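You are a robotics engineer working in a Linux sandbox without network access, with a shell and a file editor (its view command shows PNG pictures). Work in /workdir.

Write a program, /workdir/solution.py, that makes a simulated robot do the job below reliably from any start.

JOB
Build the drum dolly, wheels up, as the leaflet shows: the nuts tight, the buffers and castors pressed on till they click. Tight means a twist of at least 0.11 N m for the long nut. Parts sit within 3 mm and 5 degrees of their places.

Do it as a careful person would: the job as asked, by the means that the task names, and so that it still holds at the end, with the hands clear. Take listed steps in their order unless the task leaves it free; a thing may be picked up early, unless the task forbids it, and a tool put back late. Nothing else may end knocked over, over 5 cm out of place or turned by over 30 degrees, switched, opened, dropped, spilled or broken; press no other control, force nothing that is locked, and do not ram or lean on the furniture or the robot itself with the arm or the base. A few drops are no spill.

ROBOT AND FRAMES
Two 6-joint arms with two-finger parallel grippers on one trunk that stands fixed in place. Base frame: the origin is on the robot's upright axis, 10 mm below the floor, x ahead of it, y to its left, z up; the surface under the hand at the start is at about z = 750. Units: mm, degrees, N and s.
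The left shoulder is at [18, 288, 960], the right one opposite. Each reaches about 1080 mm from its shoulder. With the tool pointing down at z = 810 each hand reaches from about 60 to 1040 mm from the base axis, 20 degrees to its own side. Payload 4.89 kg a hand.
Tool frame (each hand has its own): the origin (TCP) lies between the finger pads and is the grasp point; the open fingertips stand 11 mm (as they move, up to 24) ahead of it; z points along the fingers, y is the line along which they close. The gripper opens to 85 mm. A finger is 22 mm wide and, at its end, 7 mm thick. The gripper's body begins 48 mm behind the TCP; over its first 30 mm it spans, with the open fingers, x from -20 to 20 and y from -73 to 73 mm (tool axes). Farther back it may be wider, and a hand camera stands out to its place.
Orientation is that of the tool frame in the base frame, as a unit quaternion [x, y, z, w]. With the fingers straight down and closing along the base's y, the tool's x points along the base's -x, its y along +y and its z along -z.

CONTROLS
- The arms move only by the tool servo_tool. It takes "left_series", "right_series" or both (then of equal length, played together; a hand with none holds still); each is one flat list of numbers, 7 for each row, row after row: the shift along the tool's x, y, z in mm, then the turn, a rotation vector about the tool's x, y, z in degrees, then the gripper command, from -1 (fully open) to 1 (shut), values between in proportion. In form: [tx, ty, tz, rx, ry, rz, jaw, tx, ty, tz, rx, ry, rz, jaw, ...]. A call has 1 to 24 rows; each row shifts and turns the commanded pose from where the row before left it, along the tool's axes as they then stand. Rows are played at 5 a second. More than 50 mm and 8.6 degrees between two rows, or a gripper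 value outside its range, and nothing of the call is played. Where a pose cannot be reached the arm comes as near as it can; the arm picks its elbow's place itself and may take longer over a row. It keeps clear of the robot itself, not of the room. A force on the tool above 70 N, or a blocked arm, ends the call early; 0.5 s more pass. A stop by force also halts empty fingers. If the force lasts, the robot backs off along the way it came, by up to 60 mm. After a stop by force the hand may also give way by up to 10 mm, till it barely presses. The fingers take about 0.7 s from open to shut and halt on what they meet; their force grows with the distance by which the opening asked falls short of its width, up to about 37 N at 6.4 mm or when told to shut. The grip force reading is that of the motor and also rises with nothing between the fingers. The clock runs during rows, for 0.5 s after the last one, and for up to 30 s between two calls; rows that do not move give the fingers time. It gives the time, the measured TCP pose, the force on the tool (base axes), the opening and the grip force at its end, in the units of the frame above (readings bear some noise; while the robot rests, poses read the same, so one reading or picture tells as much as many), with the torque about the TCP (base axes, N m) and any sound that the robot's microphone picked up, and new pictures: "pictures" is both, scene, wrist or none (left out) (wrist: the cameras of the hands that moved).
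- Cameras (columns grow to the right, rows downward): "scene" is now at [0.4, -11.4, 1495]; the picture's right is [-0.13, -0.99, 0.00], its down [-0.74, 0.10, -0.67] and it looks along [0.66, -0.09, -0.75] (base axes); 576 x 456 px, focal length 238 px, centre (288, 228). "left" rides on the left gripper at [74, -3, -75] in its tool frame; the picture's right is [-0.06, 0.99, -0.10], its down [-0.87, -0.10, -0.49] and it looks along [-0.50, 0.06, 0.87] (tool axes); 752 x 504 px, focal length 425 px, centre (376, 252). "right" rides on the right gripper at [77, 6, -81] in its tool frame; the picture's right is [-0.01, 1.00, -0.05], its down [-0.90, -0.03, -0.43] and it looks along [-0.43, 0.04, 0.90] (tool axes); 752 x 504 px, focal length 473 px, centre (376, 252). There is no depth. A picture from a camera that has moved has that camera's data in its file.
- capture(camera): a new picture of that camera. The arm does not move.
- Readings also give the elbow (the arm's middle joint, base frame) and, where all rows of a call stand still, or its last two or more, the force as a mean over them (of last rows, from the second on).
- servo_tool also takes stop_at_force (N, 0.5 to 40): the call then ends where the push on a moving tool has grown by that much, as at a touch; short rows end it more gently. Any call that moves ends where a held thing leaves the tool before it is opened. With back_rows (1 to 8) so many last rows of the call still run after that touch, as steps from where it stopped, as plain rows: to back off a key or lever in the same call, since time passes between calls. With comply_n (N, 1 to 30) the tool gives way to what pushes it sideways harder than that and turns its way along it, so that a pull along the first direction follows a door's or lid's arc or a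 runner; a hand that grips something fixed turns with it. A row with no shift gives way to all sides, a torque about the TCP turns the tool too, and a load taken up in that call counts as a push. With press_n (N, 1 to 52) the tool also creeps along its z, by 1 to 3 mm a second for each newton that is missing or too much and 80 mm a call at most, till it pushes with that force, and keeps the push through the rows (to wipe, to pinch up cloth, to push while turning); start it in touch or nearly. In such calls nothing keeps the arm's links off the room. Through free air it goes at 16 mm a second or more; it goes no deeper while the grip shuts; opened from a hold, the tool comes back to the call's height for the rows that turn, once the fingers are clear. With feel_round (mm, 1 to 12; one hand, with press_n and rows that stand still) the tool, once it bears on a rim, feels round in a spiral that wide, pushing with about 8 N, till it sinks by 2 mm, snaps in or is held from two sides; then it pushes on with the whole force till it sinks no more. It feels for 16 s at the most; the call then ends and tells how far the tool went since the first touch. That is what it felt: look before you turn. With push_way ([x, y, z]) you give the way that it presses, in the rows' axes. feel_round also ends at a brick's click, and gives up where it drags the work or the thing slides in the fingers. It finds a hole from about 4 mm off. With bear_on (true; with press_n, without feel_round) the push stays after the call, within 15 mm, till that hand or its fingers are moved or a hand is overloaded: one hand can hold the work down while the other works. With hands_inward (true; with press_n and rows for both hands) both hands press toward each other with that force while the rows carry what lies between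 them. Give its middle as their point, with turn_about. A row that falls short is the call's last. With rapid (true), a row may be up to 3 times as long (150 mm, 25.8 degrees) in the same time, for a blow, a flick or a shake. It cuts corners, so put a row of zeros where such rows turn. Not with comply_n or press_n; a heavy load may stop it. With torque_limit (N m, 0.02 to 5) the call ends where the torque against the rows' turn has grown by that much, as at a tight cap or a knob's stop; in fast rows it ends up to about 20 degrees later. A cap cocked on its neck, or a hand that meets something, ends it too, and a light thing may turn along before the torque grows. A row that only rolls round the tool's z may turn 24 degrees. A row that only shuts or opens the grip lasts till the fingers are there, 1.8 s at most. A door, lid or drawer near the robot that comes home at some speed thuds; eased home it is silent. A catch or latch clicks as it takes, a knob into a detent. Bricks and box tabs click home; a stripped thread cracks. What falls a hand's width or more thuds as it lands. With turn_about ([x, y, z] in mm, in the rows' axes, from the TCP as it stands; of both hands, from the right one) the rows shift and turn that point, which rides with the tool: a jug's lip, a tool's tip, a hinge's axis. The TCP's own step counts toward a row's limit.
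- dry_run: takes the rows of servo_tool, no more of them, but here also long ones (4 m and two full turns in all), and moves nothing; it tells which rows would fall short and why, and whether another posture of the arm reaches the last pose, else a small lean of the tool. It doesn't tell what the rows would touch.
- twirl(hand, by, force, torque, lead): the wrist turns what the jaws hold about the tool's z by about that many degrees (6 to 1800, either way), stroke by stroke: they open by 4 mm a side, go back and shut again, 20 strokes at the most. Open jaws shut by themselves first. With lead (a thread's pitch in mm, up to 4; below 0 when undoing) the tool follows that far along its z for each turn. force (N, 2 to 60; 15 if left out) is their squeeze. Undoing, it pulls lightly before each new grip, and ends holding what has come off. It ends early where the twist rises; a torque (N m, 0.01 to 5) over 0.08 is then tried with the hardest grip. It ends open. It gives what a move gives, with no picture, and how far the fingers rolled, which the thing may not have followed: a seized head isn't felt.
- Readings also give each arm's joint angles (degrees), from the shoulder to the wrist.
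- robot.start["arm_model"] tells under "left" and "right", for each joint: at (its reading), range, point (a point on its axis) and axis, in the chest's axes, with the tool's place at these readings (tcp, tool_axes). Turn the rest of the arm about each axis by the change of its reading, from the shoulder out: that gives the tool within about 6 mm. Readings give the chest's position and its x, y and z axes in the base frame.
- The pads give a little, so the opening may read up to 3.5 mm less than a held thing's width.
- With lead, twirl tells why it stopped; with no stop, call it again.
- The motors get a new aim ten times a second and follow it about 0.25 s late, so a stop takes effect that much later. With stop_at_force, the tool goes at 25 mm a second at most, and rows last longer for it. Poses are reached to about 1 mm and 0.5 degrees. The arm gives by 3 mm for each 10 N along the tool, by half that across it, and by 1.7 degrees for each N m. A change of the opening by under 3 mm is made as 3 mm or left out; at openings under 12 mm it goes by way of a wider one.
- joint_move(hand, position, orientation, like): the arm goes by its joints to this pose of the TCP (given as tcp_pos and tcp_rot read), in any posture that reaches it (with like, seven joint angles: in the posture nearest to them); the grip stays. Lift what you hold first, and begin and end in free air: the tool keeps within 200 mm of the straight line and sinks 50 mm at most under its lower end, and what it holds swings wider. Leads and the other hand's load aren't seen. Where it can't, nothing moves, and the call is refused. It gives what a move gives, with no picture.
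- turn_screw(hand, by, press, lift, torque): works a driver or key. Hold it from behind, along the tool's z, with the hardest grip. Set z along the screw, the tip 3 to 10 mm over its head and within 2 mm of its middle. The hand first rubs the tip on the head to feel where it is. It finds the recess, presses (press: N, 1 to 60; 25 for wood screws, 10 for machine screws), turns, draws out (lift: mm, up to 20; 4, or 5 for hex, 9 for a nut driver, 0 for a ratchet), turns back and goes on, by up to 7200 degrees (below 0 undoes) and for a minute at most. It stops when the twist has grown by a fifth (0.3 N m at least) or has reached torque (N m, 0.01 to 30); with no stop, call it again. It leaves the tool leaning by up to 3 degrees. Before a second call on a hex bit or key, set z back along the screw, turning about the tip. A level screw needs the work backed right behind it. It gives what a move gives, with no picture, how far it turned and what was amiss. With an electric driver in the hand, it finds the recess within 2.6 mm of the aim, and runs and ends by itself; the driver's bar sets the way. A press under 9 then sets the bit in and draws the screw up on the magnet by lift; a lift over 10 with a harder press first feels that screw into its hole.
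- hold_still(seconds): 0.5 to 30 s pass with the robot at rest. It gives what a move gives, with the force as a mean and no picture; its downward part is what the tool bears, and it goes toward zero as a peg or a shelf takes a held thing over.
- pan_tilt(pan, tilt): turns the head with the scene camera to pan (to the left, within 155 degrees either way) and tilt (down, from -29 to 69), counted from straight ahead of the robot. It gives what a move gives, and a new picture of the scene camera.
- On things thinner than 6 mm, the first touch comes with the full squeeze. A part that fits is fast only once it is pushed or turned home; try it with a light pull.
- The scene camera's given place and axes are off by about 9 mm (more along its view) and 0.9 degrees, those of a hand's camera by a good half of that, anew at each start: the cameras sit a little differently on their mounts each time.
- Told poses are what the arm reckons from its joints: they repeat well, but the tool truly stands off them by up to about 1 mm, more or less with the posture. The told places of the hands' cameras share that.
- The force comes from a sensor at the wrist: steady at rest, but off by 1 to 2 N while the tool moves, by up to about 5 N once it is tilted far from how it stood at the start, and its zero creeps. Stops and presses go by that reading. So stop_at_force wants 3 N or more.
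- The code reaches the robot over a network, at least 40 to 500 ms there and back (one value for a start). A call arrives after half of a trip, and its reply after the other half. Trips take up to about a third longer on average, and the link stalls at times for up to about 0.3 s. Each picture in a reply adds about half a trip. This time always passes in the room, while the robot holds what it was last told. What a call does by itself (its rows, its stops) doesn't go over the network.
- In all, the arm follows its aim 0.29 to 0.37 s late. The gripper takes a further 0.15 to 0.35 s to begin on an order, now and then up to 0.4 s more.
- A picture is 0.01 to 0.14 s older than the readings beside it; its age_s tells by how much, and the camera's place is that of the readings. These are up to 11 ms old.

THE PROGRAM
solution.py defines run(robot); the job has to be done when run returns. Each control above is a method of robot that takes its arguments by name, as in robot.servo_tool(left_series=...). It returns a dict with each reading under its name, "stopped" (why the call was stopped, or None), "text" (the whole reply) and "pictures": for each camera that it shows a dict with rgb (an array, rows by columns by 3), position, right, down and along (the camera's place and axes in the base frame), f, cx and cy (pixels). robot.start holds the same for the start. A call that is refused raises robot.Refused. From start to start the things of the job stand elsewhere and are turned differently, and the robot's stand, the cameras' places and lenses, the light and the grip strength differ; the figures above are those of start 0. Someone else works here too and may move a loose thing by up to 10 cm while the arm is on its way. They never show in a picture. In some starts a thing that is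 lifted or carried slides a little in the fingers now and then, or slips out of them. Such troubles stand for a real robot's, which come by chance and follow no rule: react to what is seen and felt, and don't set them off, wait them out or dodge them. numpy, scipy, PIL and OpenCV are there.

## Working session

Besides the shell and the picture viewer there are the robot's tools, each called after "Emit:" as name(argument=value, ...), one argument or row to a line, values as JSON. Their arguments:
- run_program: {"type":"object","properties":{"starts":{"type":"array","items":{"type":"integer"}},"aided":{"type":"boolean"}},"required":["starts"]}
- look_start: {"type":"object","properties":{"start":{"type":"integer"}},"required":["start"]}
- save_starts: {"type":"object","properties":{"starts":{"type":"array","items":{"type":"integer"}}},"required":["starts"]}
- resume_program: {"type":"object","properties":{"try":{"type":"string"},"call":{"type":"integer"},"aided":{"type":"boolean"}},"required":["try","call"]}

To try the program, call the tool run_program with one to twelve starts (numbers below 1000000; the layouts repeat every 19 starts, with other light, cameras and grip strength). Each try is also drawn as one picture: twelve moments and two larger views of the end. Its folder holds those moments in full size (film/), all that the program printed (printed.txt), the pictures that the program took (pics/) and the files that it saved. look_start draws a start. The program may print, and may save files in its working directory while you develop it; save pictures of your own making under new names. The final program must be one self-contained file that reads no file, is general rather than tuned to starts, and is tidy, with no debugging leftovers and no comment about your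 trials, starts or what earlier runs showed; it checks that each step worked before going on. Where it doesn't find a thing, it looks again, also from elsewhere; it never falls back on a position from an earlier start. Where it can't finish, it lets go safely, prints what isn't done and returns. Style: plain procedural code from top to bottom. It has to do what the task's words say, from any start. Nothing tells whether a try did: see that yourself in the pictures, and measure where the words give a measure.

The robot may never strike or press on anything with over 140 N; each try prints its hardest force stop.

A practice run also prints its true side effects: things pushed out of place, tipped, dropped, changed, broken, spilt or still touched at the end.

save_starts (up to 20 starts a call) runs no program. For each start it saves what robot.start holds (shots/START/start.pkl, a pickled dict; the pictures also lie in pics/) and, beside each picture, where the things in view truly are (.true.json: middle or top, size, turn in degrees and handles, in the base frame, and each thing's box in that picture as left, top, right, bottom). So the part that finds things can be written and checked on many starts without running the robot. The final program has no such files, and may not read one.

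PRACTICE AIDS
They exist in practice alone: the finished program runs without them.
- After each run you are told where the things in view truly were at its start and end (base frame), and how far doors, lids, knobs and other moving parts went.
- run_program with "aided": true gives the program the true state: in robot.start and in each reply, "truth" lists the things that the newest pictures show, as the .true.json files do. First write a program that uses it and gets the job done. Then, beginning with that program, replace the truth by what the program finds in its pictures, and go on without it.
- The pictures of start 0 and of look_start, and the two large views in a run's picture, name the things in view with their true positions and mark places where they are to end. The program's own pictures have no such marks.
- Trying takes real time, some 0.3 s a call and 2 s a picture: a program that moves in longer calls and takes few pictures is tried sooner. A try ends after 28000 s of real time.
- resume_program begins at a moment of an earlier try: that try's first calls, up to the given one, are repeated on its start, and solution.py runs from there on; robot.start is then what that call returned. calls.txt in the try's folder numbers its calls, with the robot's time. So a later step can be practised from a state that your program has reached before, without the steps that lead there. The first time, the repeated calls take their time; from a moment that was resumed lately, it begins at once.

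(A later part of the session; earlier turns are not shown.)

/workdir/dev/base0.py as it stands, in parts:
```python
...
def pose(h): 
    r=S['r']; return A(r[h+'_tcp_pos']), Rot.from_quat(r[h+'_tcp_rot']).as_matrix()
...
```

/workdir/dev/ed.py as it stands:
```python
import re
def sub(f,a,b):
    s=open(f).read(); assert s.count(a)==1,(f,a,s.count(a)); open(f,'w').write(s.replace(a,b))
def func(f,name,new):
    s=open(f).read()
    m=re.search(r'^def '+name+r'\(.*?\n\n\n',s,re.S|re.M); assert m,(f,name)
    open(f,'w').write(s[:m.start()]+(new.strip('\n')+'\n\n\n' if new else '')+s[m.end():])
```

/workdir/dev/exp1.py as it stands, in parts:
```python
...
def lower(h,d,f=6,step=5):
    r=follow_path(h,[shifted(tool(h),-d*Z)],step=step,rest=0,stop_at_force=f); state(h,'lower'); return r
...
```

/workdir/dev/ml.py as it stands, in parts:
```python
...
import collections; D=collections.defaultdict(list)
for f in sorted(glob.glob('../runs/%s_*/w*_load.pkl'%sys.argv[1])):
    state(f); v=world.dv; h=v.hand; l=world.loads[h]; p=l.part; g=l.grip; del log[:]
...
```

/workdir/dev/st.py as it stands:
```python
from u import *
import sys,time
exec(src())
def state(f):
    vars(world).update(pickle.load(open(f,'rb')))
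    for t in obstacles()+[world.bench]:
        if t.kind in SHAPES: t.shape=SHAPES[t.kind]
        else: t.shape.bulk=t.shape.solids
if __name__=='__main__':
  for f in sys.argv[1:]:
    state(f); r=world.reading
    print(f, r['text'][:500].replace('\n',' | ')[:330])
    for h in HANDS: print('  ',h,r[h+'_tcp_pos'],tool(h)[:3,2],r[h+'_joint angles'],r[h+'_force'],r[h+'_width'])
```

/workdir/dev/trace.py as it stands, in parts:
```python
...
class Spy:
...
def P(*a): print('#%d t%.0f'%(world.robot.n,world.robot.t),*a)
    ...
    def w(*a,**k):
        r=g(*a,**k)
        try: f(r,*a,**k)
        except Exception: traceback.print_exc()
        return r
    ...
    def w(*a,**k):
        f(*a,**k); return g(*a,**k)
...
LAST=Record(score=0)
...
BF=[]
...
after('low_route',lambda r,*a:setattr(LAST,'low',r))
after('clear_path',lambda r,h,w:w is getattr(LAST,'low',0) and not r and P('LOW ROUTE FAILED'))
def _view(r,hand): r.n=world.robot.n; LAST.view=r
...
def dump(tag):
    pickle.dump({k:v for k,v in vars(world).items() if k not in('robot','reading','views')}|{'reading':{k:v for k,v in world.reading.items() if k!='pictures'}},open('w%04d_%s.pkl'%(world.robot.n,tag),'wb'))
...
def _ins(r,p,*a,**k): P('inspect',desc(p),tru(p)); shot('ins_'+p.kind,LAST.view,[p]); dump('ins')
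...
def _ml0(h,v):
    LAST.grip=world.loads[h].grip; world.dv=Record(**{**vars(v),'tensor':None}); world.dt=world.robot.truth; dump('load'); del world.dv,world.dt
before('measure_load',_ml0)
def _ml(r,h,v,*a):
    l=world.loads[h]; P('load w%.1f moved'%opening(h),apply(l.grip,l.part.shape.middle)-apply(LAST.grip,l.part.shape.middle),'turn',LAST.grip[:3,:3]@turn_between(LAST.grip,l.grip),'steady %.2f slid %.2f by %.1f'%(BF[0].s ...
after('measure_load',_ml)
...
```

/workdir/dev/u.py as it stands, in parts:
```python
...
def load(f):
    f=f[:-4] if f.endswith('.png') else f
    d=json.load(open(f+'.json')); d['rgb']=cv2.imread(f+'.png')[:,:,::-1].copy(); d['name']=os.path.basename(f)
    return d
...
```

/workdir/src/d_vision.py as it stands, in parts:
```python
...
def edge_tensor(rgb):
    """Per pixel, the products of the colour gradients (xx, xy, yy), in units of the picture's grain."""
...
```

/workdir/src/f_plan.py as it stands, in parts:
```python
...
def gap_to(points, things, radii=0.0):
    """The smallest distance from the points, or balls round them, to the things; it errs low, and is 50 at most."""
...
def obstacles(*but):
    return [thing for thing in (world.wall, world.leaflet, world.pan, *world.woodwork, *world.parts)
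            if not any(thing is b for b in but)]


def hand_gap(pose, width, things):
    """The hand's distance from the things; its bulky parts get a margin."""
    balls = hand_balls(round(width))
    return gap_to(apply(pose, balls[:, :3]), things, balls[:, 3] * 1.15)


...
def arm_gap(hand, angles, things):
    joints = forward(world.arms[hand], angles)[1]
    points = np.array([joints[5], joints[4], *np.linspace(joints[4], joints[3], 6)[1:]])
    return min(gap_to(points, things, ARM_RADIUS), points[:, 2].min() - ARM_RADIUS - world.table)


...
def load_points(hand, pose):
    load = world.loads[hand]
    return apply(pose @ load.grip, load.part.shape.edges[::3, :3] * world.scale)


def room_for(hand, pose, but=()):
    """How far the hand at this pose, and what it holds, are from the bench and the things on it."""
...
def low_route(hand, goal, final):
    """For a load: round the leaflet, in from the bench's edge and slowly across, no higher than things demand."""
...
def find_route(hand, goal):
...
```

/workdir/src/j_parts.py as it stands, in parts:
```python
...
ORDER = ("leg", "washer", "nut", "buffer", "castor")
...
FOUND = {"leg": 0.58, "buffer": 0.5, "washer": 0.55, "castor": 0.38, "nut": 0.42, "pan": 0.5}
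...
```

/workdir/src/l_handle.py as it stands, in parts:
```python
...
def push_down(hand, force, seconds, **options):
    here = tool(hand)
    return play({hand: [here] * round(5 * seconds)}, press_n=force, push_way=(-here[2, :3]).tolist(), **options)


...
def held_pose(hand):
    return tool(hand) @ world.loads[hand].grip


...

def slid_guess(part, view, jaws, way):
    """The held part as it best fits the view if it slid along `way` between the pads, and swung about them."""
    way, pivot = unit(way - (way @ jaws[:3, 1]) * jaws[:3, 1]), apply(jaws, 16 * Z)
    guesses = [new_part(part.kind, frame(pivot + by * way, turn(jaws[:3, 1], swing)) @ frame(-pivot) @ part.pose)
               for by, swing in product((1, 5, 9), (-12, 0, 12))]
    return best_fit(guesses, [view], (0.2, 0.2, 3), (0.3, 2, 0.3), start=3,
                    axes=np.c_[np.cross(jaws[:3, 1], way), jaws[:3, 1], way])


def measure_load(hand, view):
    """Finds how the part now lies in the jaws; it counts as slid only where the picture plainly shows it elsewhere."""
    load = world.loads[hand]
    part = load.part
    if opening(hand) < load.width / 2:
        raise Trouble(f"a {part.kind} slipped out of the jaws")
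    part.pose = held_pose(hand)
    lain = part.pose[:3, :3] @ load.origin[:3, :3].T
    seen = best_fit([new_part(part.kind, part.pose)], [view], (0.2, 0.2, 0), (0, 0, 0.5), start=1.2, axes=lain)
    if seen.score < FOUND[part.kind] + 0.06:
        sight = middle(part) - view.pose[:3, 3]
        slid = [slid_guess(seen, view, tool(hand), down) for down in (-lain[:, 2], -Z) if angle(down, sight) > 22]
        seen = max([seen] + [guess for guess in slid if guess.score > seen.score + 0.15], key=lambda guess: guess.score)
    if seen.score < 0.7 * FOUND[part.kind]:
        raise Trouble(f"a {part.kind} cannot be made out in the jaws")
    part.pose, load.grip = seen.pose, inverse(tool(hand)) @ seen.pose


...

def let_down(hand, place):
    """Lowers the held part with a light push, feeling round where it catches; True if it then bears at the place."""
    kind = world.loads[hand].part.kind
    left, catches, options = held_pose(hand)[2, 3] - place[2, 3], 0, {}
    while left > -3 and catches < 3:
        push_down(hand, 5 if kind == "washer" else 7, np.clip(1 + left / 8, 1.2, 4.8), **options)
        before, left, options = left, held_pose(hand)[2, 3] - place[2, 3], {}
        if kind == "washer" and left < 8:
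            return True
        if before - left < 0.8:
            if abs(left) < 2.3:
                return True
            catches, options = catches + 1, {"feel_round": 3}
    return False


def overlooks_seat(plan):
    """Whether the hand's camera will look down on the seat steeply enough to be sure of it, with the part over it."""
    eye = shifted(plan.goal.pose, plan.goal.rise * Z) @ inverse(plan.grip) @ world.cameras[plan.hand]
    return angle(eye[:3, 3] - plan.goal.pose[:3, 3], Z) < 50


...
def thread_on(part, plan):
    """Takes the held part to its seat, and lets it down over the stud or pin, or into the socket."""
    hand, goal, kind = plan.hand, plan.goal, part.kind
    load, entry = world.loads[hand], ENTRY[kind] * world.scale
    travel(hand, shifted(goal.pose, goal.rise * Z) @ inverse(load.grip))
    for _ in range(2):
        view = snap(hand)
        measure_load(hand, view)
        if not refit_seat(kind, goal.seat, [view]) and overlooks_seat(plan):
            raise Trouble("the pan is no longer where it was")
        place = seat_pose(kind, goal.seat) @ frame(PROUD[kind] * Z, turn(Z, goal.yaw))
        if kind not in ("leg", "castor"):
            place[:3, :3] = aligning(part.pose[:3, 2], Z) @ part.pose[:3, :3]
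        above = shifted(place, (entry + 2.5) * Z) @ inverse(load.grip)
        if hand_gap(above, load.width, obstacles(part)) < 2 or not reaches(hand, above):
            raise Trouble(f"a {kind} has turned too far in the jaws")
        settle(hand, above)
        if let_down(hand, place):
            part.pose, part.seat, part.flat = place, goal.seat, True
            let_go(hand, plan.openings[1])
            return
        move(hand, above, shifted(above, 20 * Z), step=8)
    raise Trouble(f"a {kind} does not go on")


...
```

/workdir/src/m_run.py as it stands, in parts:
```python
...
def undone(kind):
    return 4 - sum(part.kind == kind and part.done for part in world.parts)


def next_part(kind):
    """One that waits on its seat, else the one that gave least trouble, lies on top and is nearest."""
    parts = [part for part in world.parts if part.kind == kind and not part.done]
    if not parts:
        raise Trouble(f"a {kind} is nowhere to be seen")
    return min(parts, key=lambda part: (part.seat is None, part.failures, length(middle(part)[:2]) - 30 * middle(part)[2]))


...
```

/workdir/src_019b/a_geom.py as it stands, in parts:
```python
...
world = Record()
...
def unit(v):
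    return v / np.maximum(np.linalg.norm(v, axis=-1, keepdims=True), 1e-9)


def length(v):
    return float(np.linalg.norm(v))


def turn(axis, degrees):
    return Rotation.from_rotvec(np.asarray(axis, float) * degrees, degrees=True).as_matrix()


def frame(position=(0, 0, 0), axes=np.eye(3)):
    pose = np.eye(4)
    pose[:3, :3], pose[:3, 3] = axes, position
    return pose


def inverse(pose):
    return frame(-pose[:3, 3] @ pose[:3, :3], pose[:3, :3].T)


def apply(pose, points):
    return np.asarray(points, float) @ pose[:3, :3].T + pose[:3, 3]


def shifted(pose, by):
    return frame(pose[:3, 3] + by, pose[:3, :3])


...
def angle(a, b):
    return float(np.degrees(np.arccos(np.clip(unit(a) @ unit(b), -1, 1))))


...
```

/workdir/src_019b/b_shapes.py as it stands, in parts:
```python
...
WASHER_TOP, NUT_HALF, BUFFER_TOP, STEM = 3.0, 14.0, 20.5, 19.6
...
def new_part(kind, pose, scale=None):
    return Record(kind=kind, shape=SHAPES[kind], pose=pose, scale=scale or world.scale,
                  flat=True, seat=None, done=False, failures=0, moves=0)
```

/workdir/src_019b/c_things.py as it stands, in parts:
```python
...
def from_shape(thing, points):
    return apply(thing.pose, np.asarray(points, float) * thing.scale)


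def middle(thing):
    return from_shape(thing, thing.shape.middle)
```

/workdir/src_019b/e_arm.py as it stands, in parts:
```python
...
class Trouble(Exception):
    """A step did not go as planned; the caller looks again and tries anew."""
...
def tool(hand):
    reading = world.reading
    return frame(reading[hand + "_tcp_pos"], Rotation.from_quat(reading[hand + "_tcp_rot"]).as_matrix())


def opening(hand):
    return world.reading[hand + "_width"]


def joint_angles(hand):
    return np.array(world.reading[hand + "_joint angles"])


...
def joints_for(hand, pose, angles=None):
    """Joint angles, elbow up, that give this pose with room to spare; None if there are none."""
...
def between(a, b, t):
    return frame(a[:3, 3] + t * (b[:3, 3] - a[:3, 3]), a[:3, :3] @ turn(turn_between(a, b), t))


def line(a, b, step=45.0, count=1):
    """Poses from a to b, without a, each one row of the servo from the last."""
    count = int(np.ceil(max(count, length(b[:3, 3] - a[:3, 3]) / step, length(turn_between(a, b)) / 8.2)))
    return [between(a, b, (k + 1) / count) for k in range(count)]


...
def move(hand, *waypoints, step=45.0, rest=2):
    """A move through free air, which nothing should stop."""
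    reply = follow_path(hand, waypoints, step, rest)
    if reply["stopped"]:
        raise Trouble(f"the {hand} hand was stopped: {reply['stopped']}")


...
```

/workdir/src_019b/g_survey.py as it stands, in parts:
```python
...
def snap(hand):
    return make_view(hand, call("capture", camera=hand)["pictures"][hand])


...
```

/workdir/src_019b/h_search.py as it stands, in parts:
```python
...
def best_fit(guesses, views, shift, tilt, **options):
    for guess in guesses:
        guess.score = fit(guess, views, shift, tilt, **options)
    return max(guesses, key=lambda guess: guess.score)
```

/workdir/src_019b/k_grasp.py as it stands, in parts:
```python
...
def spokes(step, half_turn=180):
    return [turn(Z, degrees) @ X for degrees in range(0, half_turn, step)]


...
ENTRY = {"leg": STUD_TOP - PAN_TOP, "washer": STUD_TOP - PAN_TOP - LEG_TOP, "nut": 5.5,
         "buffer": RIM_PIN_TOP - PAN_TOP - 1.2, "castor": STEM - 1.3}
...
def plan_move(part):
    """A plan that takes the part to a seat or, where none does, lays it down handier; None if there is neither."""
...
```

View /tmp/m.png

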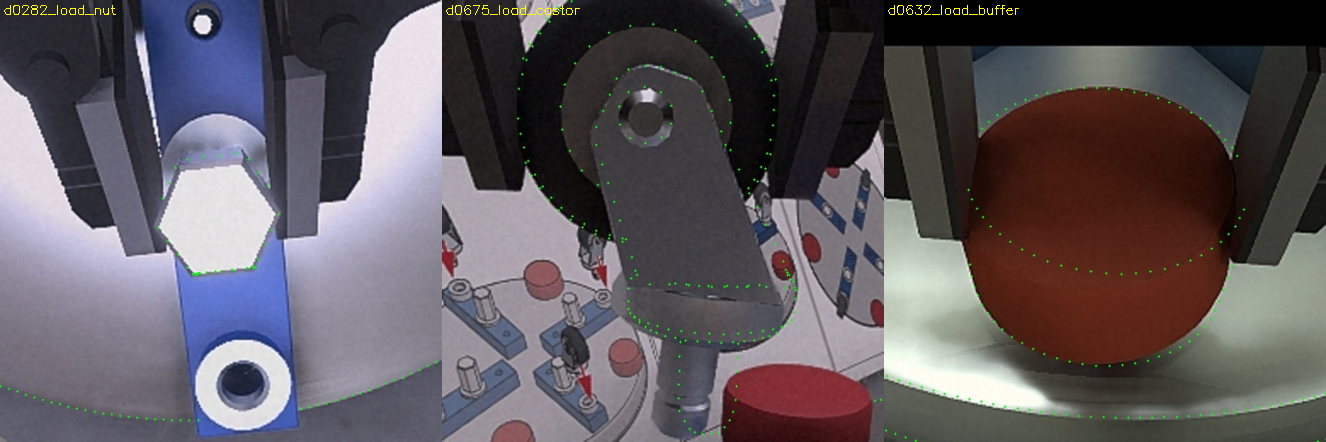

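```bash
cd /workdir/dev && cat > ml2.py <<'EOF'
from st import *
import re
def level(part,view,jaws,ways,turns,tilt):
    pivot=apply(jaws,16*Z); out=[]
    for way in ways:
        way=unit(way-(way@jaws[:3,1])*jaws[:3,1])
        g=[new_part(part.kind,frame(pivot+by*way,t)@frame(-pivot)@part.pose) for by,t in product((0,4,8),turns)]
        out.append(best_fit(g,[view],(0.2,0.2,3),tilt,start=2.5,axes=np.c_[np.cross(jaws[:3,1],way),jaws[:3,1],way]))
    return max(out,key=lambda g:g.score)
FOOT={'castor':-STEM*Z,'nut':-NUT_HALF*Z}
R=[]
files=sorted(glob.glob('../runs/%s_*/w*_load.pkl'%sys.argv[1]))
for f in files:
    state(f); v=world.dv; h=v.hand; l=world.loads[h]; p=l.part
    v.tensor=edge_tensor(v.rgb); p.pose=held_pose(h); jaws=tool(h)
    lain=p.pose[:3,:3]@l.origin[:3,:3].T
    s0=best_fit([new_part(p.kind,p.pose)],[v],(0.2,0.2,0),(0,0,0.5),start=1.2,axes=lain)
    ways=[d for d in (-lain[:,2],-Z) if angle(d,middle(p)-v.pose[:3,3])>22]
    if len(ways)==2 and angle(*ways)<10: ways=ways[:1]
    s1=level(s0,v,jaws,ways,[np.eye(3)],0)
    s2=level(s0,v,jaws,ways,[turn(jaws[:3,1],a) for a in (-12,12)]+[turn(lain[:,2],a) for a in (-7,7)],1.5)
    ft=lambda s:(from_shape(s,FOOT.get(p.kind,0*Z))-from_shape(p,FOOT.get(p.kind,0*Z)))
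    T=[t for t in world.dt if p.kind in t['name'] and length(middle(p)-t['centre'])<25]
    R.append((f[8:-9],p.kind,[s.score for s in (s0,s1,s2)],[ft(s) for s in (s0,s1,s2)],angle(s2.pose[:3,2],Z),(T[0]['centre']-middle(p),T[0]['tilt']) if T else None))
pickle.dump(R,open('/tmp/ml2_%s.pkl'%sys.argv[1],'wb'))
EOF
export OMP_NUM_THREADS=1 OPENBLAS_NUM_THREADS=1; python ml2.py 019 & python ml2.py 020; wait
cat > /tmp/sh.py <<'EOF'
import pickle,numpy as np
np.set_printoptions(precision=1,suppress=True)
R=pickle.load(open('/tmp/ml2_019.pkl','rb'))+pickle.load(open('/tmp/ml2_020.pkl','rb'))
for k in ('leg','washer','nut','buffer','castor'):
    Q=[r for r in R if r[1]==k]; print(k,len(Q),'steady pct',np.percentile([r[2][0] for r in Q],[0,5,50]).round(2).tolist())
    for f,_,s,ft,tl,T in Q:
        if s[1]>s[0]+0.05 or s[2]>max(s[:2])+0.04 or (T and (np.linalg.norm(T[0])>3 or T[1]>4)): print('  ',f[1:],'%.2f %.2f %.2f'%tuple(s),*ft,'tilt %.0f'%tl,'|',*(T or '?'))
EOF
python /tmp/sh.py
```

```text
leg 96 steady pct [0.53, 0.7, 0.82]
   19_start1/w0094 0.82 0.87 0.88 [-0.2  0.  -0. ] [-0.3  0.2  0.8] [-0.2  0.   0.5] tilt 1 | [-1.3 -0.4  0.5] 0
   19_start10/w0131 0.74 0.81 0.81 [-0.2  0.6  0. ] [-0.   0.5  0.7] [-0.   0.5  0.7] tilt 0 | [-0.7  0.4  0.4] 0
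   19_start12/w0132 0.78 0.84 0.84 [0.2 0.1 0. ] [ 0.4 -0.1  0.8] [ 0.3 -0.1  0.7] tilt 0 | [ 0.4  0.8 -0.4] 0
   19_start13/w0196 0.53 0.69 0.83 [-1.1 -0.4 -0. ] [-0.7  0.1 -3.4] [-1.2  0.  -3.9] tilt 2 | [ 0.1  0.5 -4.9] 2
   19_start13/w0220 0.81 0.87 0.88 [-0.5 -0.1  0. ] [-0.3 -0.3  1. ] [-0.3 -0.3  0.9] tilt 1 | [-0.6  0.5 -0.1] 0
   19_start4/w0139 0.60 0.69 0.78 [-0.2  1.  -0. ] [ 0.1  0.7 -1.5] [ 0.6 -0.  -2.9] tilt 3 | [-0.4 -0.3 -2.3] 3
   19_start5/w0114 0.65 0.71 0.70 [-0.2  0.5 -0. ] [-0.3  0.4  0.7] [-0.4  0.5  0.6] tilt 0 | [0.7 0.5 0.8] 0
   19_start9/w0067 0.68 0.80 0.81 [0.7 0.3 0. ] [0.5 0.3 1.2] [0.6 0.4 1.1] tilt 0 | [ 1.1 -0.3  0.6] 0
   20_start11/w0104 0.77 0.83 0.84 [-0.3 -0.   0. ] [-0.5  0.1  0.9] [-0.5  0.1  0.8] tilt 1 | [-0.2  0.2 -0. ] 0
   20_start12/w0087 0.71 0.79 0.80 [0.1 0.1 0. ] [-0.2 -0.1  1.2] [-0.1  0.1  1. ] tilt 1 | [0.6 0.1 0.5] 0
   20_start12/w0133 0.73 0.82 0.82 [-0.   0.3  0. ] [0.2 0.  1. ] [ 0.1 -0.   1. ] tilt 0 | [-0.6 -0.1 -0.4] 0
   20_start2/w0167 0.83 0.90 0.90 [-0.2  0.3  0. ] [-0.3  0.2  0.9] [-0.3  0.2  0.8] tilt 0 | [0.8 0.8 0.9] 0
   20_start2/w0189 0.79 0.86 0.86 [-0.   0.1 -0. ] [ 0.2 -0.1  0.9] [ 0.3 -0.1  1. ] tilt 1 | [0.1 0.3 0.8] 1
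   20_start2/w0212 0.69 0.88 0.92 [0.6 0.6 0. ] [ 0.5  0.4 -2.1] [ 0.6  0.7 -1.8] tilt 1 | [ 0.4 -0.1 -1.8] 1
washer 96 steady pct [0.59, 0.62, 0.73]
   19_start11/w0149 0.68 0.70 0.74 [-0.3  0.2 -0. ] [-0.3  0.3  0. ] [-0.3  0.2  0. ] tilt 1 | [-0.4  0.2  0.1] 0
   19_start4/w0204 0.67 0.67 0.72 [-0.1  0.2 -0. ] [-0.1  0.2  0. ] [-0.   0.2 -0. ] tilt 1 | [-0.3  0.5  0.2] 0
   19_start5/w0161 0.59 0.63 0.70 [-0.6  0.4 -0. ] [-0.6  0.6 -0.3] [-0.6  0.8 -0.2] tilt 1 | [-0.1 -0.2  0.8] 0
   19_start6/w0156 0.66 0.72 0.75 [ 0.7 -0.2 -0. ] [ 0.5 -0.3  0.6] [ 0.7 -0.2  0.5] tilt 1 | [ 0.2 -0.7  1.5] 0
   19_start8/w0173 0.76 0.76 0.81 [0.  0.3 0. ] [ 0.1  0.4 -0. ] [0.  0.4 0. ] tilt 1 | [ 0.4  0.2 -1. ] 0
   19_start8/w0213 0.75 0.76 0.80 [ 0.   0.3 -0. ] [-0.   0.4  0.1] [0.  0.4 0.1] tilt 0 | [ 0.   0.6 -0.9] 0
   19_start9/w0221 0.64 0.70 0.68 [ 0.2  0.4 -0. ] [0.3 0.6 0. ] [0.2 0.6 0.1] tilt 0 | [ 0.6 -0.2 -0.7] 0
   20_start10/w0198 0.70 0.70 0.75 [-0.2 -0.1 -0. ] [-0.2 -0.1 -0.1] [-0.1 -0.2 -0.1] tilt 0 | [-0.5  0.6 -0.4] 0
   20_start11/w0169 0.71 0.74 0.79 [0.4 0.  0. ] [0.4 0.  0.2] [0.4 0.1 0.2] tilt 0 | [0.3 0.1 0.9] 0
   20_start11/w0189 0.75 0.76 0.80 [ 0.5 -0.1  0. ] [ 0.4 -0.1  0.3] [ 0.5 -0.1  0.3] tilt 1 | [-0.3 -0.   0.8] 0
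   20_start14/w0218 0.68 0.69 0.74 [ 0.4  0.1 -0. ] [0.4 0.2 0.2] [0.4 0.2 0.3] tilt 0 | [-0.5  0.6 -0. ] 0
   20_start18/w0157 0.65 0.66 0.72 [ 0.2 -0.1 -0. ] [ 0.2 -0.1  0.1] [ 0.3 -0.1  0.1] tilt 0 | [0.3 0.5 0.2] 0
   20_start3/w0278 0.71 0.71 0.76 [ 0.2 -0.2  0. ] [ 0.3 -0.2 -0.1] [ 0.3 -0.2 -0.1] tilt 0 | [ 0.   0.6 -0.3] 0
   20_start6/w0216 0.62 0.65 0.69 [ 0.6 -0.1 -0. ] [ 0.6 -0.2  0.4] [ 0.7 -0.2  0.3] tilt 1 | [0.6 0.  0.4] 1
nut 136 steady pct [0.21, 0.54, 0.73]
   19_start0/w0251 0.59 0.69 0.71 [-0.  0. -0.] [ 0.4  0.6 -0.1] [-2.9 -3.3  1.7] tilt 12 | [ 0.6 -0.   0.6] 0
   19_start0/w0256 0.97 0.97 0.96 [-0.  0. -0.] [ 0.   0.  -0.1] [-1.8  1.7  0.1] tilt 6 | [1.2 1.3 8.8] 10
   19_start0/w0401 0.77 0.95 0.95 [-0.1  0.   0. ] [ 0.4  0.4 -0. ] [-1.5  2.2  0.2] tilt 6 | ?
   19_start0/w0495 0.60 0.69 0.65 [ 0.   0.  -0.1] [ 0.3 -0.4 -0.2] [ 0.4 -0.2 -0.2] tilt 1 | [-0.2 -0.3  0.1] 1
   19_start1/w0401 0.58 0.73 0.75 [ 0.2 -0.9 -0.4] [ 0.2 -1.1 -1.7] [-0.4 -0.6 -2.1] tilt 3 | ?
   19_start10/w0245 0.21 0.96 0.96 [-0.  0. -0.] [2.5 0.8 0. ] [ 4.1 -1.5  0.2] tilt 6 | [1.9 0.9 9.5] 1
   19_start10/w0545 0.55 0.54 0.62 [ 0.2 -0.2  0. ] [-0.4 -1.1 -0. ] [-3.5 -5.1  1.5] tilt 13 | [-0.3 -0.3 -0.8] 1
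   19_start11/w0233 0.56 0.69 0.71 [ 0.1  0.1 -0. ] [ 0.5 -0.1 -0.1] [-0.7  1.8 -0. ] tilt 6 | ?
   19_start11/w0668 0.70 0.75 0.77 [ 0.   0.  -0.1] [ 0.2 -0.1 -0.1] [-1.4  1.5 -0. ] tilt 5 | [-0.1 -0.5 -0.4] 1
   19_start11/w0779 0.25 0.95 0.96 [ 0.  -0.1 -0. ] [2.7 1.2 0. ] [2.3 3.2 0.1] tilt 4 | [ 1.8  0.8 10.2] 1
   19_start11/w0999 0.65 0.76 0.75 [ 0.   0.  -0.3] [ 0.4  0.1 -0.3] [ 0.3 -0.1 -0.3] tilt 1 | [-0.2  0.6  0.7] 0
   19_start11/w1003 0.83 0.83 0.91 [0. 0. 0.] [-0.2  0.  -0. ] [-5.8  0.8  2.5] tilt 12 | [ 3.1 -0.3 10.8] 9
   19_start12/w0391 0.77 0.83 0.80 [-0.1 -0.7  0.1] [-0.1 -0.8  0.9] [-0.3 -0.7  0.9] tilt 1 | [ 1.3 -1.4 -1. ] 0
   19_start12/w0482 0.58 0.61 0.70 [-0.  0. -0.] [0.1 0.3 0. ] [ 0.6  0.4 -0.1] tilt 3 | ?
   19_start12/w0568 0.70 0.79 0.79 [-0.6 -0.3 -0.2] [-0.9 -0.4 -1. ] [-1.2 -0.8 -0.2] tilt 2 | [-0.1 -1.4  0.7] 1
   19_start12/w0618 0.61 0.69 0.73 [-0.  -0.4 -0.4] [-0.1 -0.5 -0.9] [-0.5 -0.1 -1.2] tilt 3 | [-0.2 -0.3 -1.9] 0
   19_start12/w0773 0.64 0.63 0.72 [ 0.1 -0.1 -0. ] [ 0.3 -0.1 -0. ] [-3.1 -4.7  1.5] tilt 13 | ?
   19_start13/w0538 0.80 0.89 0.90 [-0.  -0.2  0. ] [-0.5 -0.2  0. ] [-0.5 -3.2  0.2] tilt 7 | [ 2.9  0.2 10.7] 14
   19_start13/w0623 0.69 0.73 0.78 [-0.4  0.3 -0.1] [-0.5  0.5 -0.2] [-0.4 -0.1 -0.9] tilt 2 | [0.1 0.  0.5] 2
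   19_start4/w0390 0.31 0.36 0.44 [ 0.  0. -0.] [ 0.3  0.1 -0. ] [1.6 1.5 0.1] tilt 6 | [ 0.2  0.1 -1.7] 0
   19_start4/w0469 0.51 0.67 0.64 [-0.   0.2 -0. ] [-1.   0.5 -0.1] [-0.5  1.  -0. ] tilt 2 | [ 0.4 -0.1 -0.3] 0
   19_start5/w0449 0.63 0.68 0.72 [ 0.   0.3 -0.3] [ 0.   0.3 -0.8] [-0.6 -0.2 -0.9] tilt 3 | [0.4 0.1 0.1] 0
   19_start6/w0381 0.51 0.76 0.79 [ 0.1 -0.1  0.1] [-0.2 -1.1  0.1] [-0.  -0.7 -1.8] tilt 3 | [ 0.3 -1.1  0.5] 0
   19_start6/w0773 0.76 0.82 0.79 [-0.  -0.2 -0.4] [-0.1 -0.2 -0.6] [-0.  -0.3 -0.6] tilt 1 | [ 0.3  0.  -0.1] 1
   19_start7/w0263 0.56 0.68 0.78 [ 0. -0. -0.] [ 0.5  0.4 -0.2] [-2.4 -3.4  1.9] tilt 12 | [0.1 1.7 0.3] 3
   19_start7/w0350 0.72 0.81 0.81 [-0.3 -0.3  0.1] [-0.6 -0.2  0. ] [-0.8 -0.3  0.1] tilt 1 | [-0.2  0.6 -0.2] 0
   19_start7/w0479 0.69 0.74 0.76 [ 0.1 -0.1  0.1] [-0.1 -0.4  0.1] [-0.  -0.6  0.1] tilt 0 | [ 0.4  0.7 -0.2] 0
   19_start7/w0525 0.82 0.86 0.91 [-0.   0.1  0. ] [0.2 0.3 0. ] [ 1.6 -1.7  0.1] tilt 5 | ?
   19_start7/w0728 0.56 0.74 0.77 [-0.  0.  0.] [-0.6 -0.4 -0. ] [-0.4 -0.4 -1.1] tilt 1 | ?
   19_start8/w0235 0.61 0.80 0.80 [0. 0. 0.] [ 0.5 -0.7 -0.1] [ 0.4 -0.5 -0.1] tilt 1 | ?
   19_start8/w0456 0.74 0.81 0.83 [-0.   0.1 -0.1] [-0.5  0.2 -0.1] [ 0.1 -1.5 -0.1] tilt 5 | [-0.   0.5 -1.5] 1
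   19_start8/w0462 0.83 0.93 0.95 [ 0.1 -0.2 -0.1] [ 0.4 -0.2 -0.1] [ 1.2 -3.   0.2] tilt 7 | [2.2 0.9 8.9] 2
   19_start8/w0622 0.78 0.82 0.90 [-0.   0.1 -0. ] [-0.4  0.1 -0.1] [-0.2 -1.4 -0. ] tilt 5 | [-0.4  0.4 -0.2] 0
   19_start8/w0788 0.70 0.77 0.76 [-0.1 -0.1 -0.1] [ 0.1 -0.4 -0.2] [ 0.  -0.5 -0.2] tilt 0 | [-0.  -0.4 -0.3] 1
   19_start9/w0242 0.72 0.76 0.81 [-0.   0.4  0.3] [-0.   0.4  0.5] [0.4 0.7 0.7] tilt 2 | ?
   20_start10/w0369 0.62 0.68 0.76 [-0.  -0.2  0. ] [-0.7 -0.2  0. ] [-6.3  0.7  1.4] tilt 12 | [-0.3  0.2 -0.1] 1
   20_start11/w0233 0.66 0.77 0.77 [ 0.   0.1 -0.1] [ 0.3 -0.2 -0.2] [-0.4  1.8 -0.1] tilt 5 | ?
   20_start11/w0268 0.58 0.61 0.66 [-0.  -0.1 -0. ] [ 0.  -0.3 -0.1] [-5.6  0.6  1.3] tilt 13 | [-0.2  0.1 -0.2] 0
   20_start12/w0385 0.74 0.81 0.74 [-0.1  0.1  0. ] [-0.4  0.  -0.1] [-0.9  0.9  0.1] tilt 4 | ?
   20_start14/w0282 0.44 0.51 0.65 [ 0. -0. -0.] [ 0.3  0.5 -0. ] [-2.6 -3.6  1.5] tilt 12 | ?
   20_start14/w0324 0.73 0.82 0.79 [-0.  -0.  -0.3] [-0.1 -0.  -1. ] [-0.1 -0.5 -1. ] tilt 1 | [-0.4  0.2  0.4] 0
   20_start15/w0331 0.66 0.72 0.72 [ 0.2 -0.1  0. ] [ 0.  -0.6  0. ] [-3.  -5.4  1.4] tilt 12 | [-1.1 -1.  -1.3] 1
   20_start17/w0271 0.70 0.71 0.76 [-0.4  0.  -0. ] [-0.4  0.  -0.3] [-0.3 -0.2 -0.3] tilt 1 | ?
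   20_start17/w0362 0.64 0.77 0.73 [-0.  -0.3 -0.2] [ 0.4 -0.4 -0.2] [ 0.3  0.2 -0.2] tilt 3 | [1.1 0.4 0.5] 0
   20_start18/w0337 0.65 0.71 0.72 [ 0.1  0.8 -0.1] [ 0.1  1.  -0.3] [1.5 0.7 0.9] tilt 9 | [-0.   0.2 -0.2] 0
   20_start3/w0447 0.69 0.70 0.79 [-0.  -0.3 -0.1] [-0.4 -0.2 -0.1] [-2.9 -1.4  0.1] tilt 6 | ?
   20_start6/w0401 0.71 0.79 0.78 [ 0.1 -0.1 -0. ] [-0.1 -0.3 -0. ] [-5.6 -2.6  1.4] tilt 13 | [ 0.3 -0.7  0. ] 1
   20_start8/w0320 0.79 0.81 0.88 [ 0.  -0.1 -0. ] [-0.3 -0.2 -0.1] [-0.2 -1.6 -0. ] tilt 4 | [ 0.3 -0.5 -0.7] 0
   20_start8/w0438 0.57 0.64 0.85 [ 0.  -0.1 -0. ] [ 0.7 -0.  -0.2] [-4.  -1.4  1.6] tilt 12 | [ 0.5  0.5 -1.1] 3
buffer 84 steady pct [0.19, 0.51, 0.64]
   19_start4/w0506 0.58 0.64 0.65 [-0.2 -0.5  0. ] [ 0.1 -0.5 -0.6] [ 0.1 -0.5 -0.6] tilt 0 | [ 0.3  0.4 -0.3] 0
   19_start5/w0487 0.48 0.53 0.54 [-0.3  0.1 -0. ] [-0.1  0.2 -0.6] [-0.3  0.2 -0.5] tilt 1 | [ 1.4 -0.3  0.3] 0
   19_start5/w0520 0.48 0.50 0.55 [0.1 0.5 0. ] [ 0.2  0.6 -0.1] [-1.4  0.3  1.8] tilt 7 | ?
   19_start7/w0855 0.62 0.67 0.70 [-0.2 -0.1  0. ] [-0.  -0.1 -0.8] [ 0.1  0.  -0.7] tilt 1 | [-0.3  0.3  0.4] 0
   20_start12/w0553 0.54 0.56 0.63 [ 0.3  0.1 -0. ] [0.3 0.1 0.1] [-0.1  0.1  0.8] tilt 3 | [ 0.9  0.4 -0.1] 0
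   20_start12/w0588 0.50 0.52 0.63 [0.4 0.1 0. ] [0.5 0.1 0.2] [0.  0.1 0.9] tilt 3 | ?
   20_start16/w0465 0.69 0.70 0.75 [-0.5  0.1 -0. ] [-0.4  0.1 -0.3] [-0.2  0.2 -0.4] tilt 1 | ?
   20_start2/w0599 0.69 0.70 0.74 [0.2 0.2 0. ] [0.2 0.3 0. ] [0.5 0.3 0.1] tilt 1 | [-0.  -0.6  0.3] 0
   20_start2/w0632 0.19 0.45 0.52 [-0.  -0.2 -0. ] [ -0.1   0.  -10.3] [-2.1  0.2 -7.6] tilt 10 | ?
   20_start2/w0733 0.60 0.65 0.64 [-0.4 -0.   0. ] [-0.1 -0.  -0.6] [-0.   0.  -0.6] tilt 0 | ?
   20_start6/w0473 0.55 0.55 0.60 [ 0.1 -0.   0. ] [ 0.2 -0.  -0.2] [ 0.4 -0.  -0.2] tilt 1 | [-0.2 -0.5  1.5] 0
   20_start8/w0576 0.29 0.53 0.62 [0.6 0.  0. ] [1. 0. 1.] [0.4 0.  1.4] tilt 1 | [ 0.8 -0.4  0.2] 0
castor 83 steady pct [0.19, 0.41, 0.57]
   19_start0/w0825 0.51 0.56 0.62 [ 0.   0.1 -0.3] [ 0.3 -0.  -0.5] [3.3 4.9 1.1] tilt 7 | [ 0.3 -0.5 -0.2] 1
   19_start1/w0608 0.57 0.64 0.69 [0.6 0.7 0.1] [ 0.   1.3 -2.1] [ 2.6  4.  -1.8] tilt 3 | ?
   19_start1/w0643 0.43 0.50 0.57 [ 0.1  0.1 -0.1] [-0.8  0.8 -0.4] [-3.6 -4.9  1.4] tilt 7 | [-1.2 -0.7 -1.4] 0
   19_start1/w0678 0.58 0.58 0.67 [ 0.   0.  -0.3] [ 0.1  0.  -0.6] [3.  5.2 1.1] tilt 6 | [0.3 0.7 0.3] 2
   19_start13/w0857 0.36 0.46 0.57 [-0.  -0.  -0.1] [ 0.6 -0.4 -0.3] [4.3 5.4 1.5] tilt 8 | [ 0.1 -0.4 -1. ] 3
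   19_start4/w0720 0.47 0.50 0.56 [0.1 0.  0.1] [ 0.  -0.4 -0. ] [5.  4.1 1.9] tilt 8 | [-0.3 -0.7  0.1] 1
   19_start4/w0772 0.49 0.52 0.58 [-0.1  0.   0. ] [ 0.3  0.2 -0.2] [-5.9  2.2  1.6] tilt 8 | [-0.5  0.1  0.2] 2
   19_start5/w0696 0.44 0.49 0.51 [ 0.   0.  -0.1] [-0.3  0.3 -0.2] [-5.6 -3.6 -1.1] tilt 8 | [ 0.7  0.2 -1.4] 1
   19_start6/w1205 0.52 0.54 0.58 [ 0.2  0.3 -0.2] [-0.3  0.5 -0.5] [1.7 4.6 1. ] tilt 6 | ?
   19_start7/w0991 0.41 0.40 0.59 [-0.   0.  -0.1] [ 0.3 -0.2 -0.2] [-5.9 -2.  -0.9] tilt 7 | [-2.2 -1.3 -3.3] 7
   19_start9/w0553 0.48 0.54 0.58 [ 0.   0.1 -0.3] [ 0.4 -0.  -0.4] [1.6 6.1 1.2] tilt 6 | [ 0.2  0.3 -1. ] 1
   19_start9/w0698 0.44 0.55 0.58 [ 0. -0. -0.] [ 0.3  0.6 -0.4] [-4.8  2.6  1.3] tilt 6 | [ 0.7  0.7 -0.6] 1
   20_start10/w0633 0.52 0.55 0.62 [ 0.1  0.1 -0.3] [ 0.3  0.  -0.5] [3.3 5.8 1.5] tilt 7 | [-0.6  0.2  0.2] 1
   20_start11/w0566 0.44 0.43 0.60 [-0.   0.  -0.2] [ 0.2 -0.3 -0.3] [-5.  -4.8 -1.4] tilt 7 | [-0.2 -0.6  0. ] 2
   20_start11/w0616 0.51 0.53 0.60 [ 0.  -0.  -0.3] [ 0.1  0.1 -0.6] [ 6.2 -2.4  1.4] tilt 8 | [-0.1 -0.5  0.1] 1
   20_start12/w0621 0.29 0.55 0.59 [-0. -0. -0.] [ 0.4 -1.3 -0.3] [6.7 2.6 1.9] tilt 8 | [ 0.5 -1.6  0.5] 1
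   20_start12/w0730 0.26 0.52 0.56 [-0. -0.  0.] [-0.7  1.8 -0.4] [4.5 3.  1.2] tilt 5 | [-0.3  0.5 -0.2] 1
   20_start12/w0870 0.43 0.49 0.57 [-0.1 -0.  -0.1] [ 0.2 -0.8 -0.4] [5.8 2.8 1.6] tilt 8 | ?
   20_start12/w0920 0.41 0.61 0.66 [ 0.1  0.  -0.1] [-0.4  0.8 -0.3] [-4.7 -3.1  1.3] tilt 6 | [-0.2  0.7  0.6] 1
   20_start14/w0551 0.48 0.51 0.63 [ 0.   0.1 -0.2] [ 0.4 -0.1 -0.4] [1.5 6.5 1.3] tilt 7 | [ 0.1 -0.2  0.3] 2
   20_start14/w0683 0.53 0.54 0.59 [-0.1 -0.1 -0.2] [-0.1 -0.2 -0.4] [-0.1 -1.4 -0.2] tilt 1 | [-0.9  1.2  0.6] 1
   20_start15/w0577 0.56 0.59 0.63 [ 0.2  0.1 -0.2] [ 0.1  0.3 -0.5] [4.5 4.3 1.2] tilt 7 | [ 0.5  0.7 -0.6] 1
   20_start16/w0675 0.44 0.49 0.64 [ 0.  -0.1 -1.4] [-0.3  0.1 -1.8] [ 3.3  3.5 -2.5] tilt 5 | [ 1.1  1.2 -2.1] 6
   20_start16/w0769 0.19 0.27 0.31 [ 0.  0. -0.] [-7.2  6.2  0.7] [-9.9  6.8  1.3] tilt 10 | [-9.4 11.4  0.7] 10
   20_start16/w0849 0.48 0.51 0.57 [ 0.1  0.1 -0.2] [ 0.3  0.  -0.5] [2.7 6.7 1.6] tilt 8 | [ 0.   0.7 -0.1] 1
   20_start16/w0898 0.56 0.57 0.62 [-0.1 -0.  -0.3] [-0.1 -0.1 -0.6] [-5.6 -2.8  1.2] tilt 7 | [-0.   0.2 -0.6] 1
   20_start17/w0633 0.54 0.55 0.61 [-0.1  0.1 -0.1] [ 0.   0.3 -0.3] [-3.8  5.1 -1.2] tilt 6 | ?
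   20_start18/w0666 0.56 0.63 0.64 [ 0.1  0.2 -0.1] [-0.2  0.4 -0.6] [-3.5 -2.  -1.2] tilt 5 | [-0.2 -0.5 -0.9] 2
   20_start18/w0762 0.57 0.61 0.70 [ 0.1  0.  -0.3] [ 0.3 -0.2 -0.7] [ 0.5 -1.6 -0.9] tilt 2 | ?
   20_start2/w0770 0.57 0.59 0.67 [-1.3  1.6 -0.2] [-1.5  1.5 -0.1] [-3.7  2.2  0.5] tilt 4 | ?
   20_start2/w0858 0.57 0.59 0.64 [-0.  -0.  -0.3] [-0.1 -0.1 -0.5] [-4.8  3.4  1.2] tilt 6 | [ 0.3 -0.8  0.9] 2
   20_start3/w0656 0.46 0.55 0.59 [0.1 0.1 0.1] [ 0.6 -0.4 -0.2] [2.1 5.7 1.6] tilt 7 | [-0.2  0.5  0.1] 1
   20_start6/w0573 0.41 0.54 0.56 [-0.1 -0.1  0. ] [-0.7  0.4 -0.3] [ 4.7 -3.6  0.8] tilt 6 | [-0.7 -0.3 -0.4] 0
   20_start6/w0754 0.63 0.64 0.68 [ 0.   0.1 -0.4] [-0.   0.  -0.9] [-3.5 -2.3 -1.5] tilt 4 | ?
   20_start8/w0610 0.58 0.60 0.64 [-0.   0.  -0.5] [-0.   0.  -0.9] [3.8 5.1 1. ] tilt 7 | [-0.1 -0.1 -0.4] 1
```

```bash
cd /workdir && cat > /tmp/e3.py <<'EOF'
import sys; sys.path.insert(0,'/workdir/dev')
from ed import *
F='/workdir/src/l_handle.py'
func(F,'slid_guess','''
def slid_guess(part, view, closing, way):
    """The held part as it best fits the view if it slid between the pads, as nearly along `way` as they allow."""
    way = unit(way - (way @ closing) * closing)
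    return best_fit([new_part(part.kind, shifted(part.pose, by * way)) for by in (0, 4, 8)], [view], (0.2, 0.2, 3), 0,
                    start=2.5, axes=np.c_[np.cross(closing, way), closing, way])
''')
func(F,'measure_load','''
def measure_load(hand, view):
    """Finds how the part now lies in the jaws; it counts as slid only where the picture plainly shows it lower."""
    load = world.loads[hand]
    part = load.part
    if opening(hand) < load.width / 2:
        raise Trouble(f"a {part.kind} slipped out of the jaws")
    part.pose = held_pose(hand)
    lain, sight = part.pose[:3, :3] @ load.origin[:3, :3].T, middle(part) - view.pose[:3, 3]
    seen = best_fit([new_part(part.kind, part.pose)], [view], (0.2, 0.2, 0), (0, 0, 0.5), start=1.2, axes=lain)
    slid = [slid_guess(seen, view, tool(hand)[:3, 1], down) for down in (-lain[:, 2], -Z) if angle(down, sight) > 22]
    seen = max([seen] + [guess for guess in slid if guess.score > seen.score + 0.08], key=lambda guess: guess.score)
    if seen.score < FOUND[part.kind] * max(0.6, 0.92 - 0.15 * part.failures):
        raise Trouble(f"a {part.kind} no longer lies in the jaws as it was taken")
    part.pose, load.grip = seen.pose, inverse(tool(hand)) @ seen.pose
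''')
func(F,'let_down','''
def let_down(hand, place):
    """Lowers the held part with a light push; True if it then bears at the place.

    Where it misses the hole, it is lifted and tried a little aside, as dragging would swing it in the jaws.
    Where it sticks farther in, it is worked round.
    """
    kind, above, options = world.loads[hand].part.kind, tool(hand), {}
    asides = [radius * way for radius, step in ((1.8, 60), (3.8, 36)) for way in spokes(step, 360)]
    left, rounds = held_pose(hand)[2, 3] - place[2, 3], 0
    while left > -3 and asides and rounds < 3:
        push_down(hand, 5 if kind == "washer" else 7, np.clip(1 + left / 8, 1.2, 4.8), **options)
        before, left, options = left, held_pose(hand)[2, 3] - place[2, 3], {}
        if kind == "washer" and left < 8 or abs(before - left) < 0.8 and abs(left) < 2.3:
            return True
        if left > ENTRY[kind] * world.scale - 2.5:
            move(hand, shifted(tool(hand), 4 * Z), shifted(above, asides.pop(0)))
        elif before - left < 0.8:
            rounds, options = rounds + 1, {"feel_round": 2}
    return False
''')
sub(F,'has turned too far in the jaws','has slid too far in the jaws')
sub(F,'''        if let_down(hand, place):
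''','''        if let_down(hand, place):
            measure_load(hand, snap(hand))
''')
sub('/workdir/dev/trace.py',"'steady %.2f slid %.2f by %.1f'%(BF[0].score,BF[1].score,length(middle(BF[0])-middle(BF[1])))","'scores',' '.join('%.2f'%b.score for b in ML),'by '")
sub('/workdir/dev/trace.py',"BF=[]\n","BF=[]; ML=[]\nafter('best_fit',lambda r,*a,**k:ML.append(r))\n")
sub('/workdir/dev/trace.py',"    LAST.grip=world.loads[h].grip;","    del ML[:]; LAST.grip=world.loads[h].grip;")
sub('/workdir/dev/trace.py',"not r and P('LOW ROUTE FAILED'))","not r and (P('LOW ROUTE FAILED'),setattr(world,'dgoal',w[-1]),dump('route')))")
EOF
python /tmp/e3.py; cd dev; cat > rt.py <<'EOF'
from st import *
def why(hand,waypoints):
    path=[tool(hand)]
    for pose in waypoints:
        if not np.allclose(pose,path[-1]): path+=line(path[-1],pose)
    angles,ends=joint_angles(hand),[(p[:2,3],room_for(hand,p)) for p in (path[0],path[-1])]
    for k,(before,pose) in enumerate(zip(path,path[1:])):
        a=joints_for(hand,pose,angles)
        if a is None: return 'IK %d/%d at %s after %s'%(k,len(path),pose[:3,3],angles.round())
        angles=a
        if arm_gap(hand,angles,obstacles())<-8: return 'arm %d/%d %.0f'%(k,len(path),arm_gap(hand,angles,obstacles()))
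        for probe in (between(before,pose,.5),pose):
            need=min(15,*(g-2+.1*length(probe[:2,3]-at) for at,g in ends))
            if room_for(hand,probe)<need:
                t=min(obstacles(world.loads[hand].part),key=lambda t:min(hand_gap(probe,opening(hand),[t]),gap_to(load_points(hand,probe),[t])))
                return 'room %d/%d %.1f<%.1f %s'%(k,len(path),room_for(hand,probe),need,t.kind)
    return 'ok'
def sim(f,kind=None):
    state(f); kind=kind or [k for k in ORDER if undone(k)][0]
    part=next_part(kind); plan=plan_move(part)
    hand=plan.hand; pose=shifted(part.pose@inverse(plan.grip),15*Z)
    world.reading[hand+'_tcp_pos']=pose[:3,3]; world.reading[hand+'_tcp_rot']=Rotation.from_matrix(pose[:3,:3]).as_quat(); world.reading[hand+'_joint angles']=joints_for(hand,pose); world.reading[hand+'_width']=plan.width; world.jaws[hand]=0
    world.loads[hand]=Record(part=part,grip=plan.grip)
    goal=shifted(plan.goal.pose,plan.goal.rise*Z)@inverse(plan.grip); final=joints_for(hand,goal)
    print(f[8:],kind,hand,pose[:3,3],goal[:3,3],joint_angles(hand).round(),final.round(),'\n    ',why(hand,low_route(hand,goal,final)),bool(find_route(hand,goal)))
if __name__=='__main__':
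  import re
  for d in sorted(glob.glob('../runs/%s_*'%sys.argv[1])):
    for n in re.findall(r'#(\d+) t\d+ LOW ROUTE',open(d+'/printed.txt').read()):
        sim([f for f in sorted(glob.glob(d+'/w*_ins.pkl')) if int(f[-12:-8])<int(n)][-1])
  print(world.arms['left'].limits.T)
EOF
export OMP_NUM_THREADS=1 OPENBLAS_NUM_THREADS=1; python rt.py 020
```

```text
020_start10/w0305_ins.pkl nut right [ 815.98 -290.47  786.39] [506.   126.62 846.68] [-3. 67.  0. 35. 73. 81. 16.] [ 55.  49.   0.  99. 186. 141.  45.] 
     room 21/34 11.6<15.0 nut True
020_start14/w0660_ins.pkl castor right [1007.44 -307.01  776.7 ] [ 753.54 -331.64  797.68] [  1.  76.   0.  24. 113.  98.  32.] [  0.  46.   0.  76. 112. 101. 136.] 
     room 3/32 12.5<13.4 leaflet True
020_start15/w0394_ins.pkl buffer right [ 559.74 -418.67  782.05] [671.59 107.05 832.24] [-15.  23.   0. 124. 147.  90.  42.] [ 31.  52.   0.  61. 112.  90.  17.] 
     ok True
020_start17/w0337_ins.pkl nut left [813.13 349.16 777.95] [801.92 382.   799.34] [ -5.  49.   0.  75. 124.  90. 157.] [ -7.  46.   0.  78. 123.  90.  -7.] 
     room 5/38 12.4<15.0 leaflet True
020_start18/w0366_ins.pkl nut left [947.28 253.85 789.92] [742.   266.   811.04] [  2.  72.   0.  26.  98.  90. -42.] [  2.  40.   0.  87. 127.  90. -58.] 
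     ok True
020_start2/w0797_ins.pkl castor right [ 844.99 -296.89  792.37] [540.68 -21.41 877.7 ] [  5.  73.   0.  24.  73. 111. 123.] [ 10.  29.   0. 104. 117.  45.  48.] 
     room 4/28 10.2<10.7 leaflet True
020_start2/w0886_ins.pkl castor right [ 834.42 -263.91  785.63] [719.91 172.45 878.78] [  0.  50.   0.  95. 183.  86.  -5.] [  45.   63.    0.   58.  153.  139. -131.] 
     room 8/31 11.8<15.0 leaflet True
020_start3/w0715_ins.pkl castor right [ 783.07 -567.25  778.28] [ 765.61 -115.44  876.23] [-33.  71.   0.  36.  56.  54.  25.] [ 19.  70.   0.  17.  58. 109. 150.] 
     room 17/36 12.8<15.0 wall False
020_start3/w0790_ins.pkl castor right [ 782.18 -561.93  782.15] [ 763.21 -101.78  870.72] [-30.  58.   0.  57.  86.  64.  40.] [ 27.  73.   0.  20.  55. 135. 138.] 
     room 15/33 14.1<15.0 leaflet True
020_start8/w0534_ins.pkl buffer right [ 921.97 -303.45  783.47] [710.21 139.46 833.17] [ -1.  65.   0.  42. 107.  90. -32.] [ 32.  60.   0.  45. 104.  90.  31.] 
     room 4/33 6.6<7.1 leaflet True
020_start8/w0636_ins.pkl castor right [ 583.02 -375.4   782.05] [795.83 121.34 880.19] [  2.  42.   0.  89.  93. 116. -28.] [ 39.  72.   0.  28. 108. 137.  79.] 
     room 17/33 14.5<15.0 nut True
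[[-170.  -95.    0.    2.  -66. -170. -175.]
 [ 170.  112.    0.  164.  273.  170.  175.]]
```

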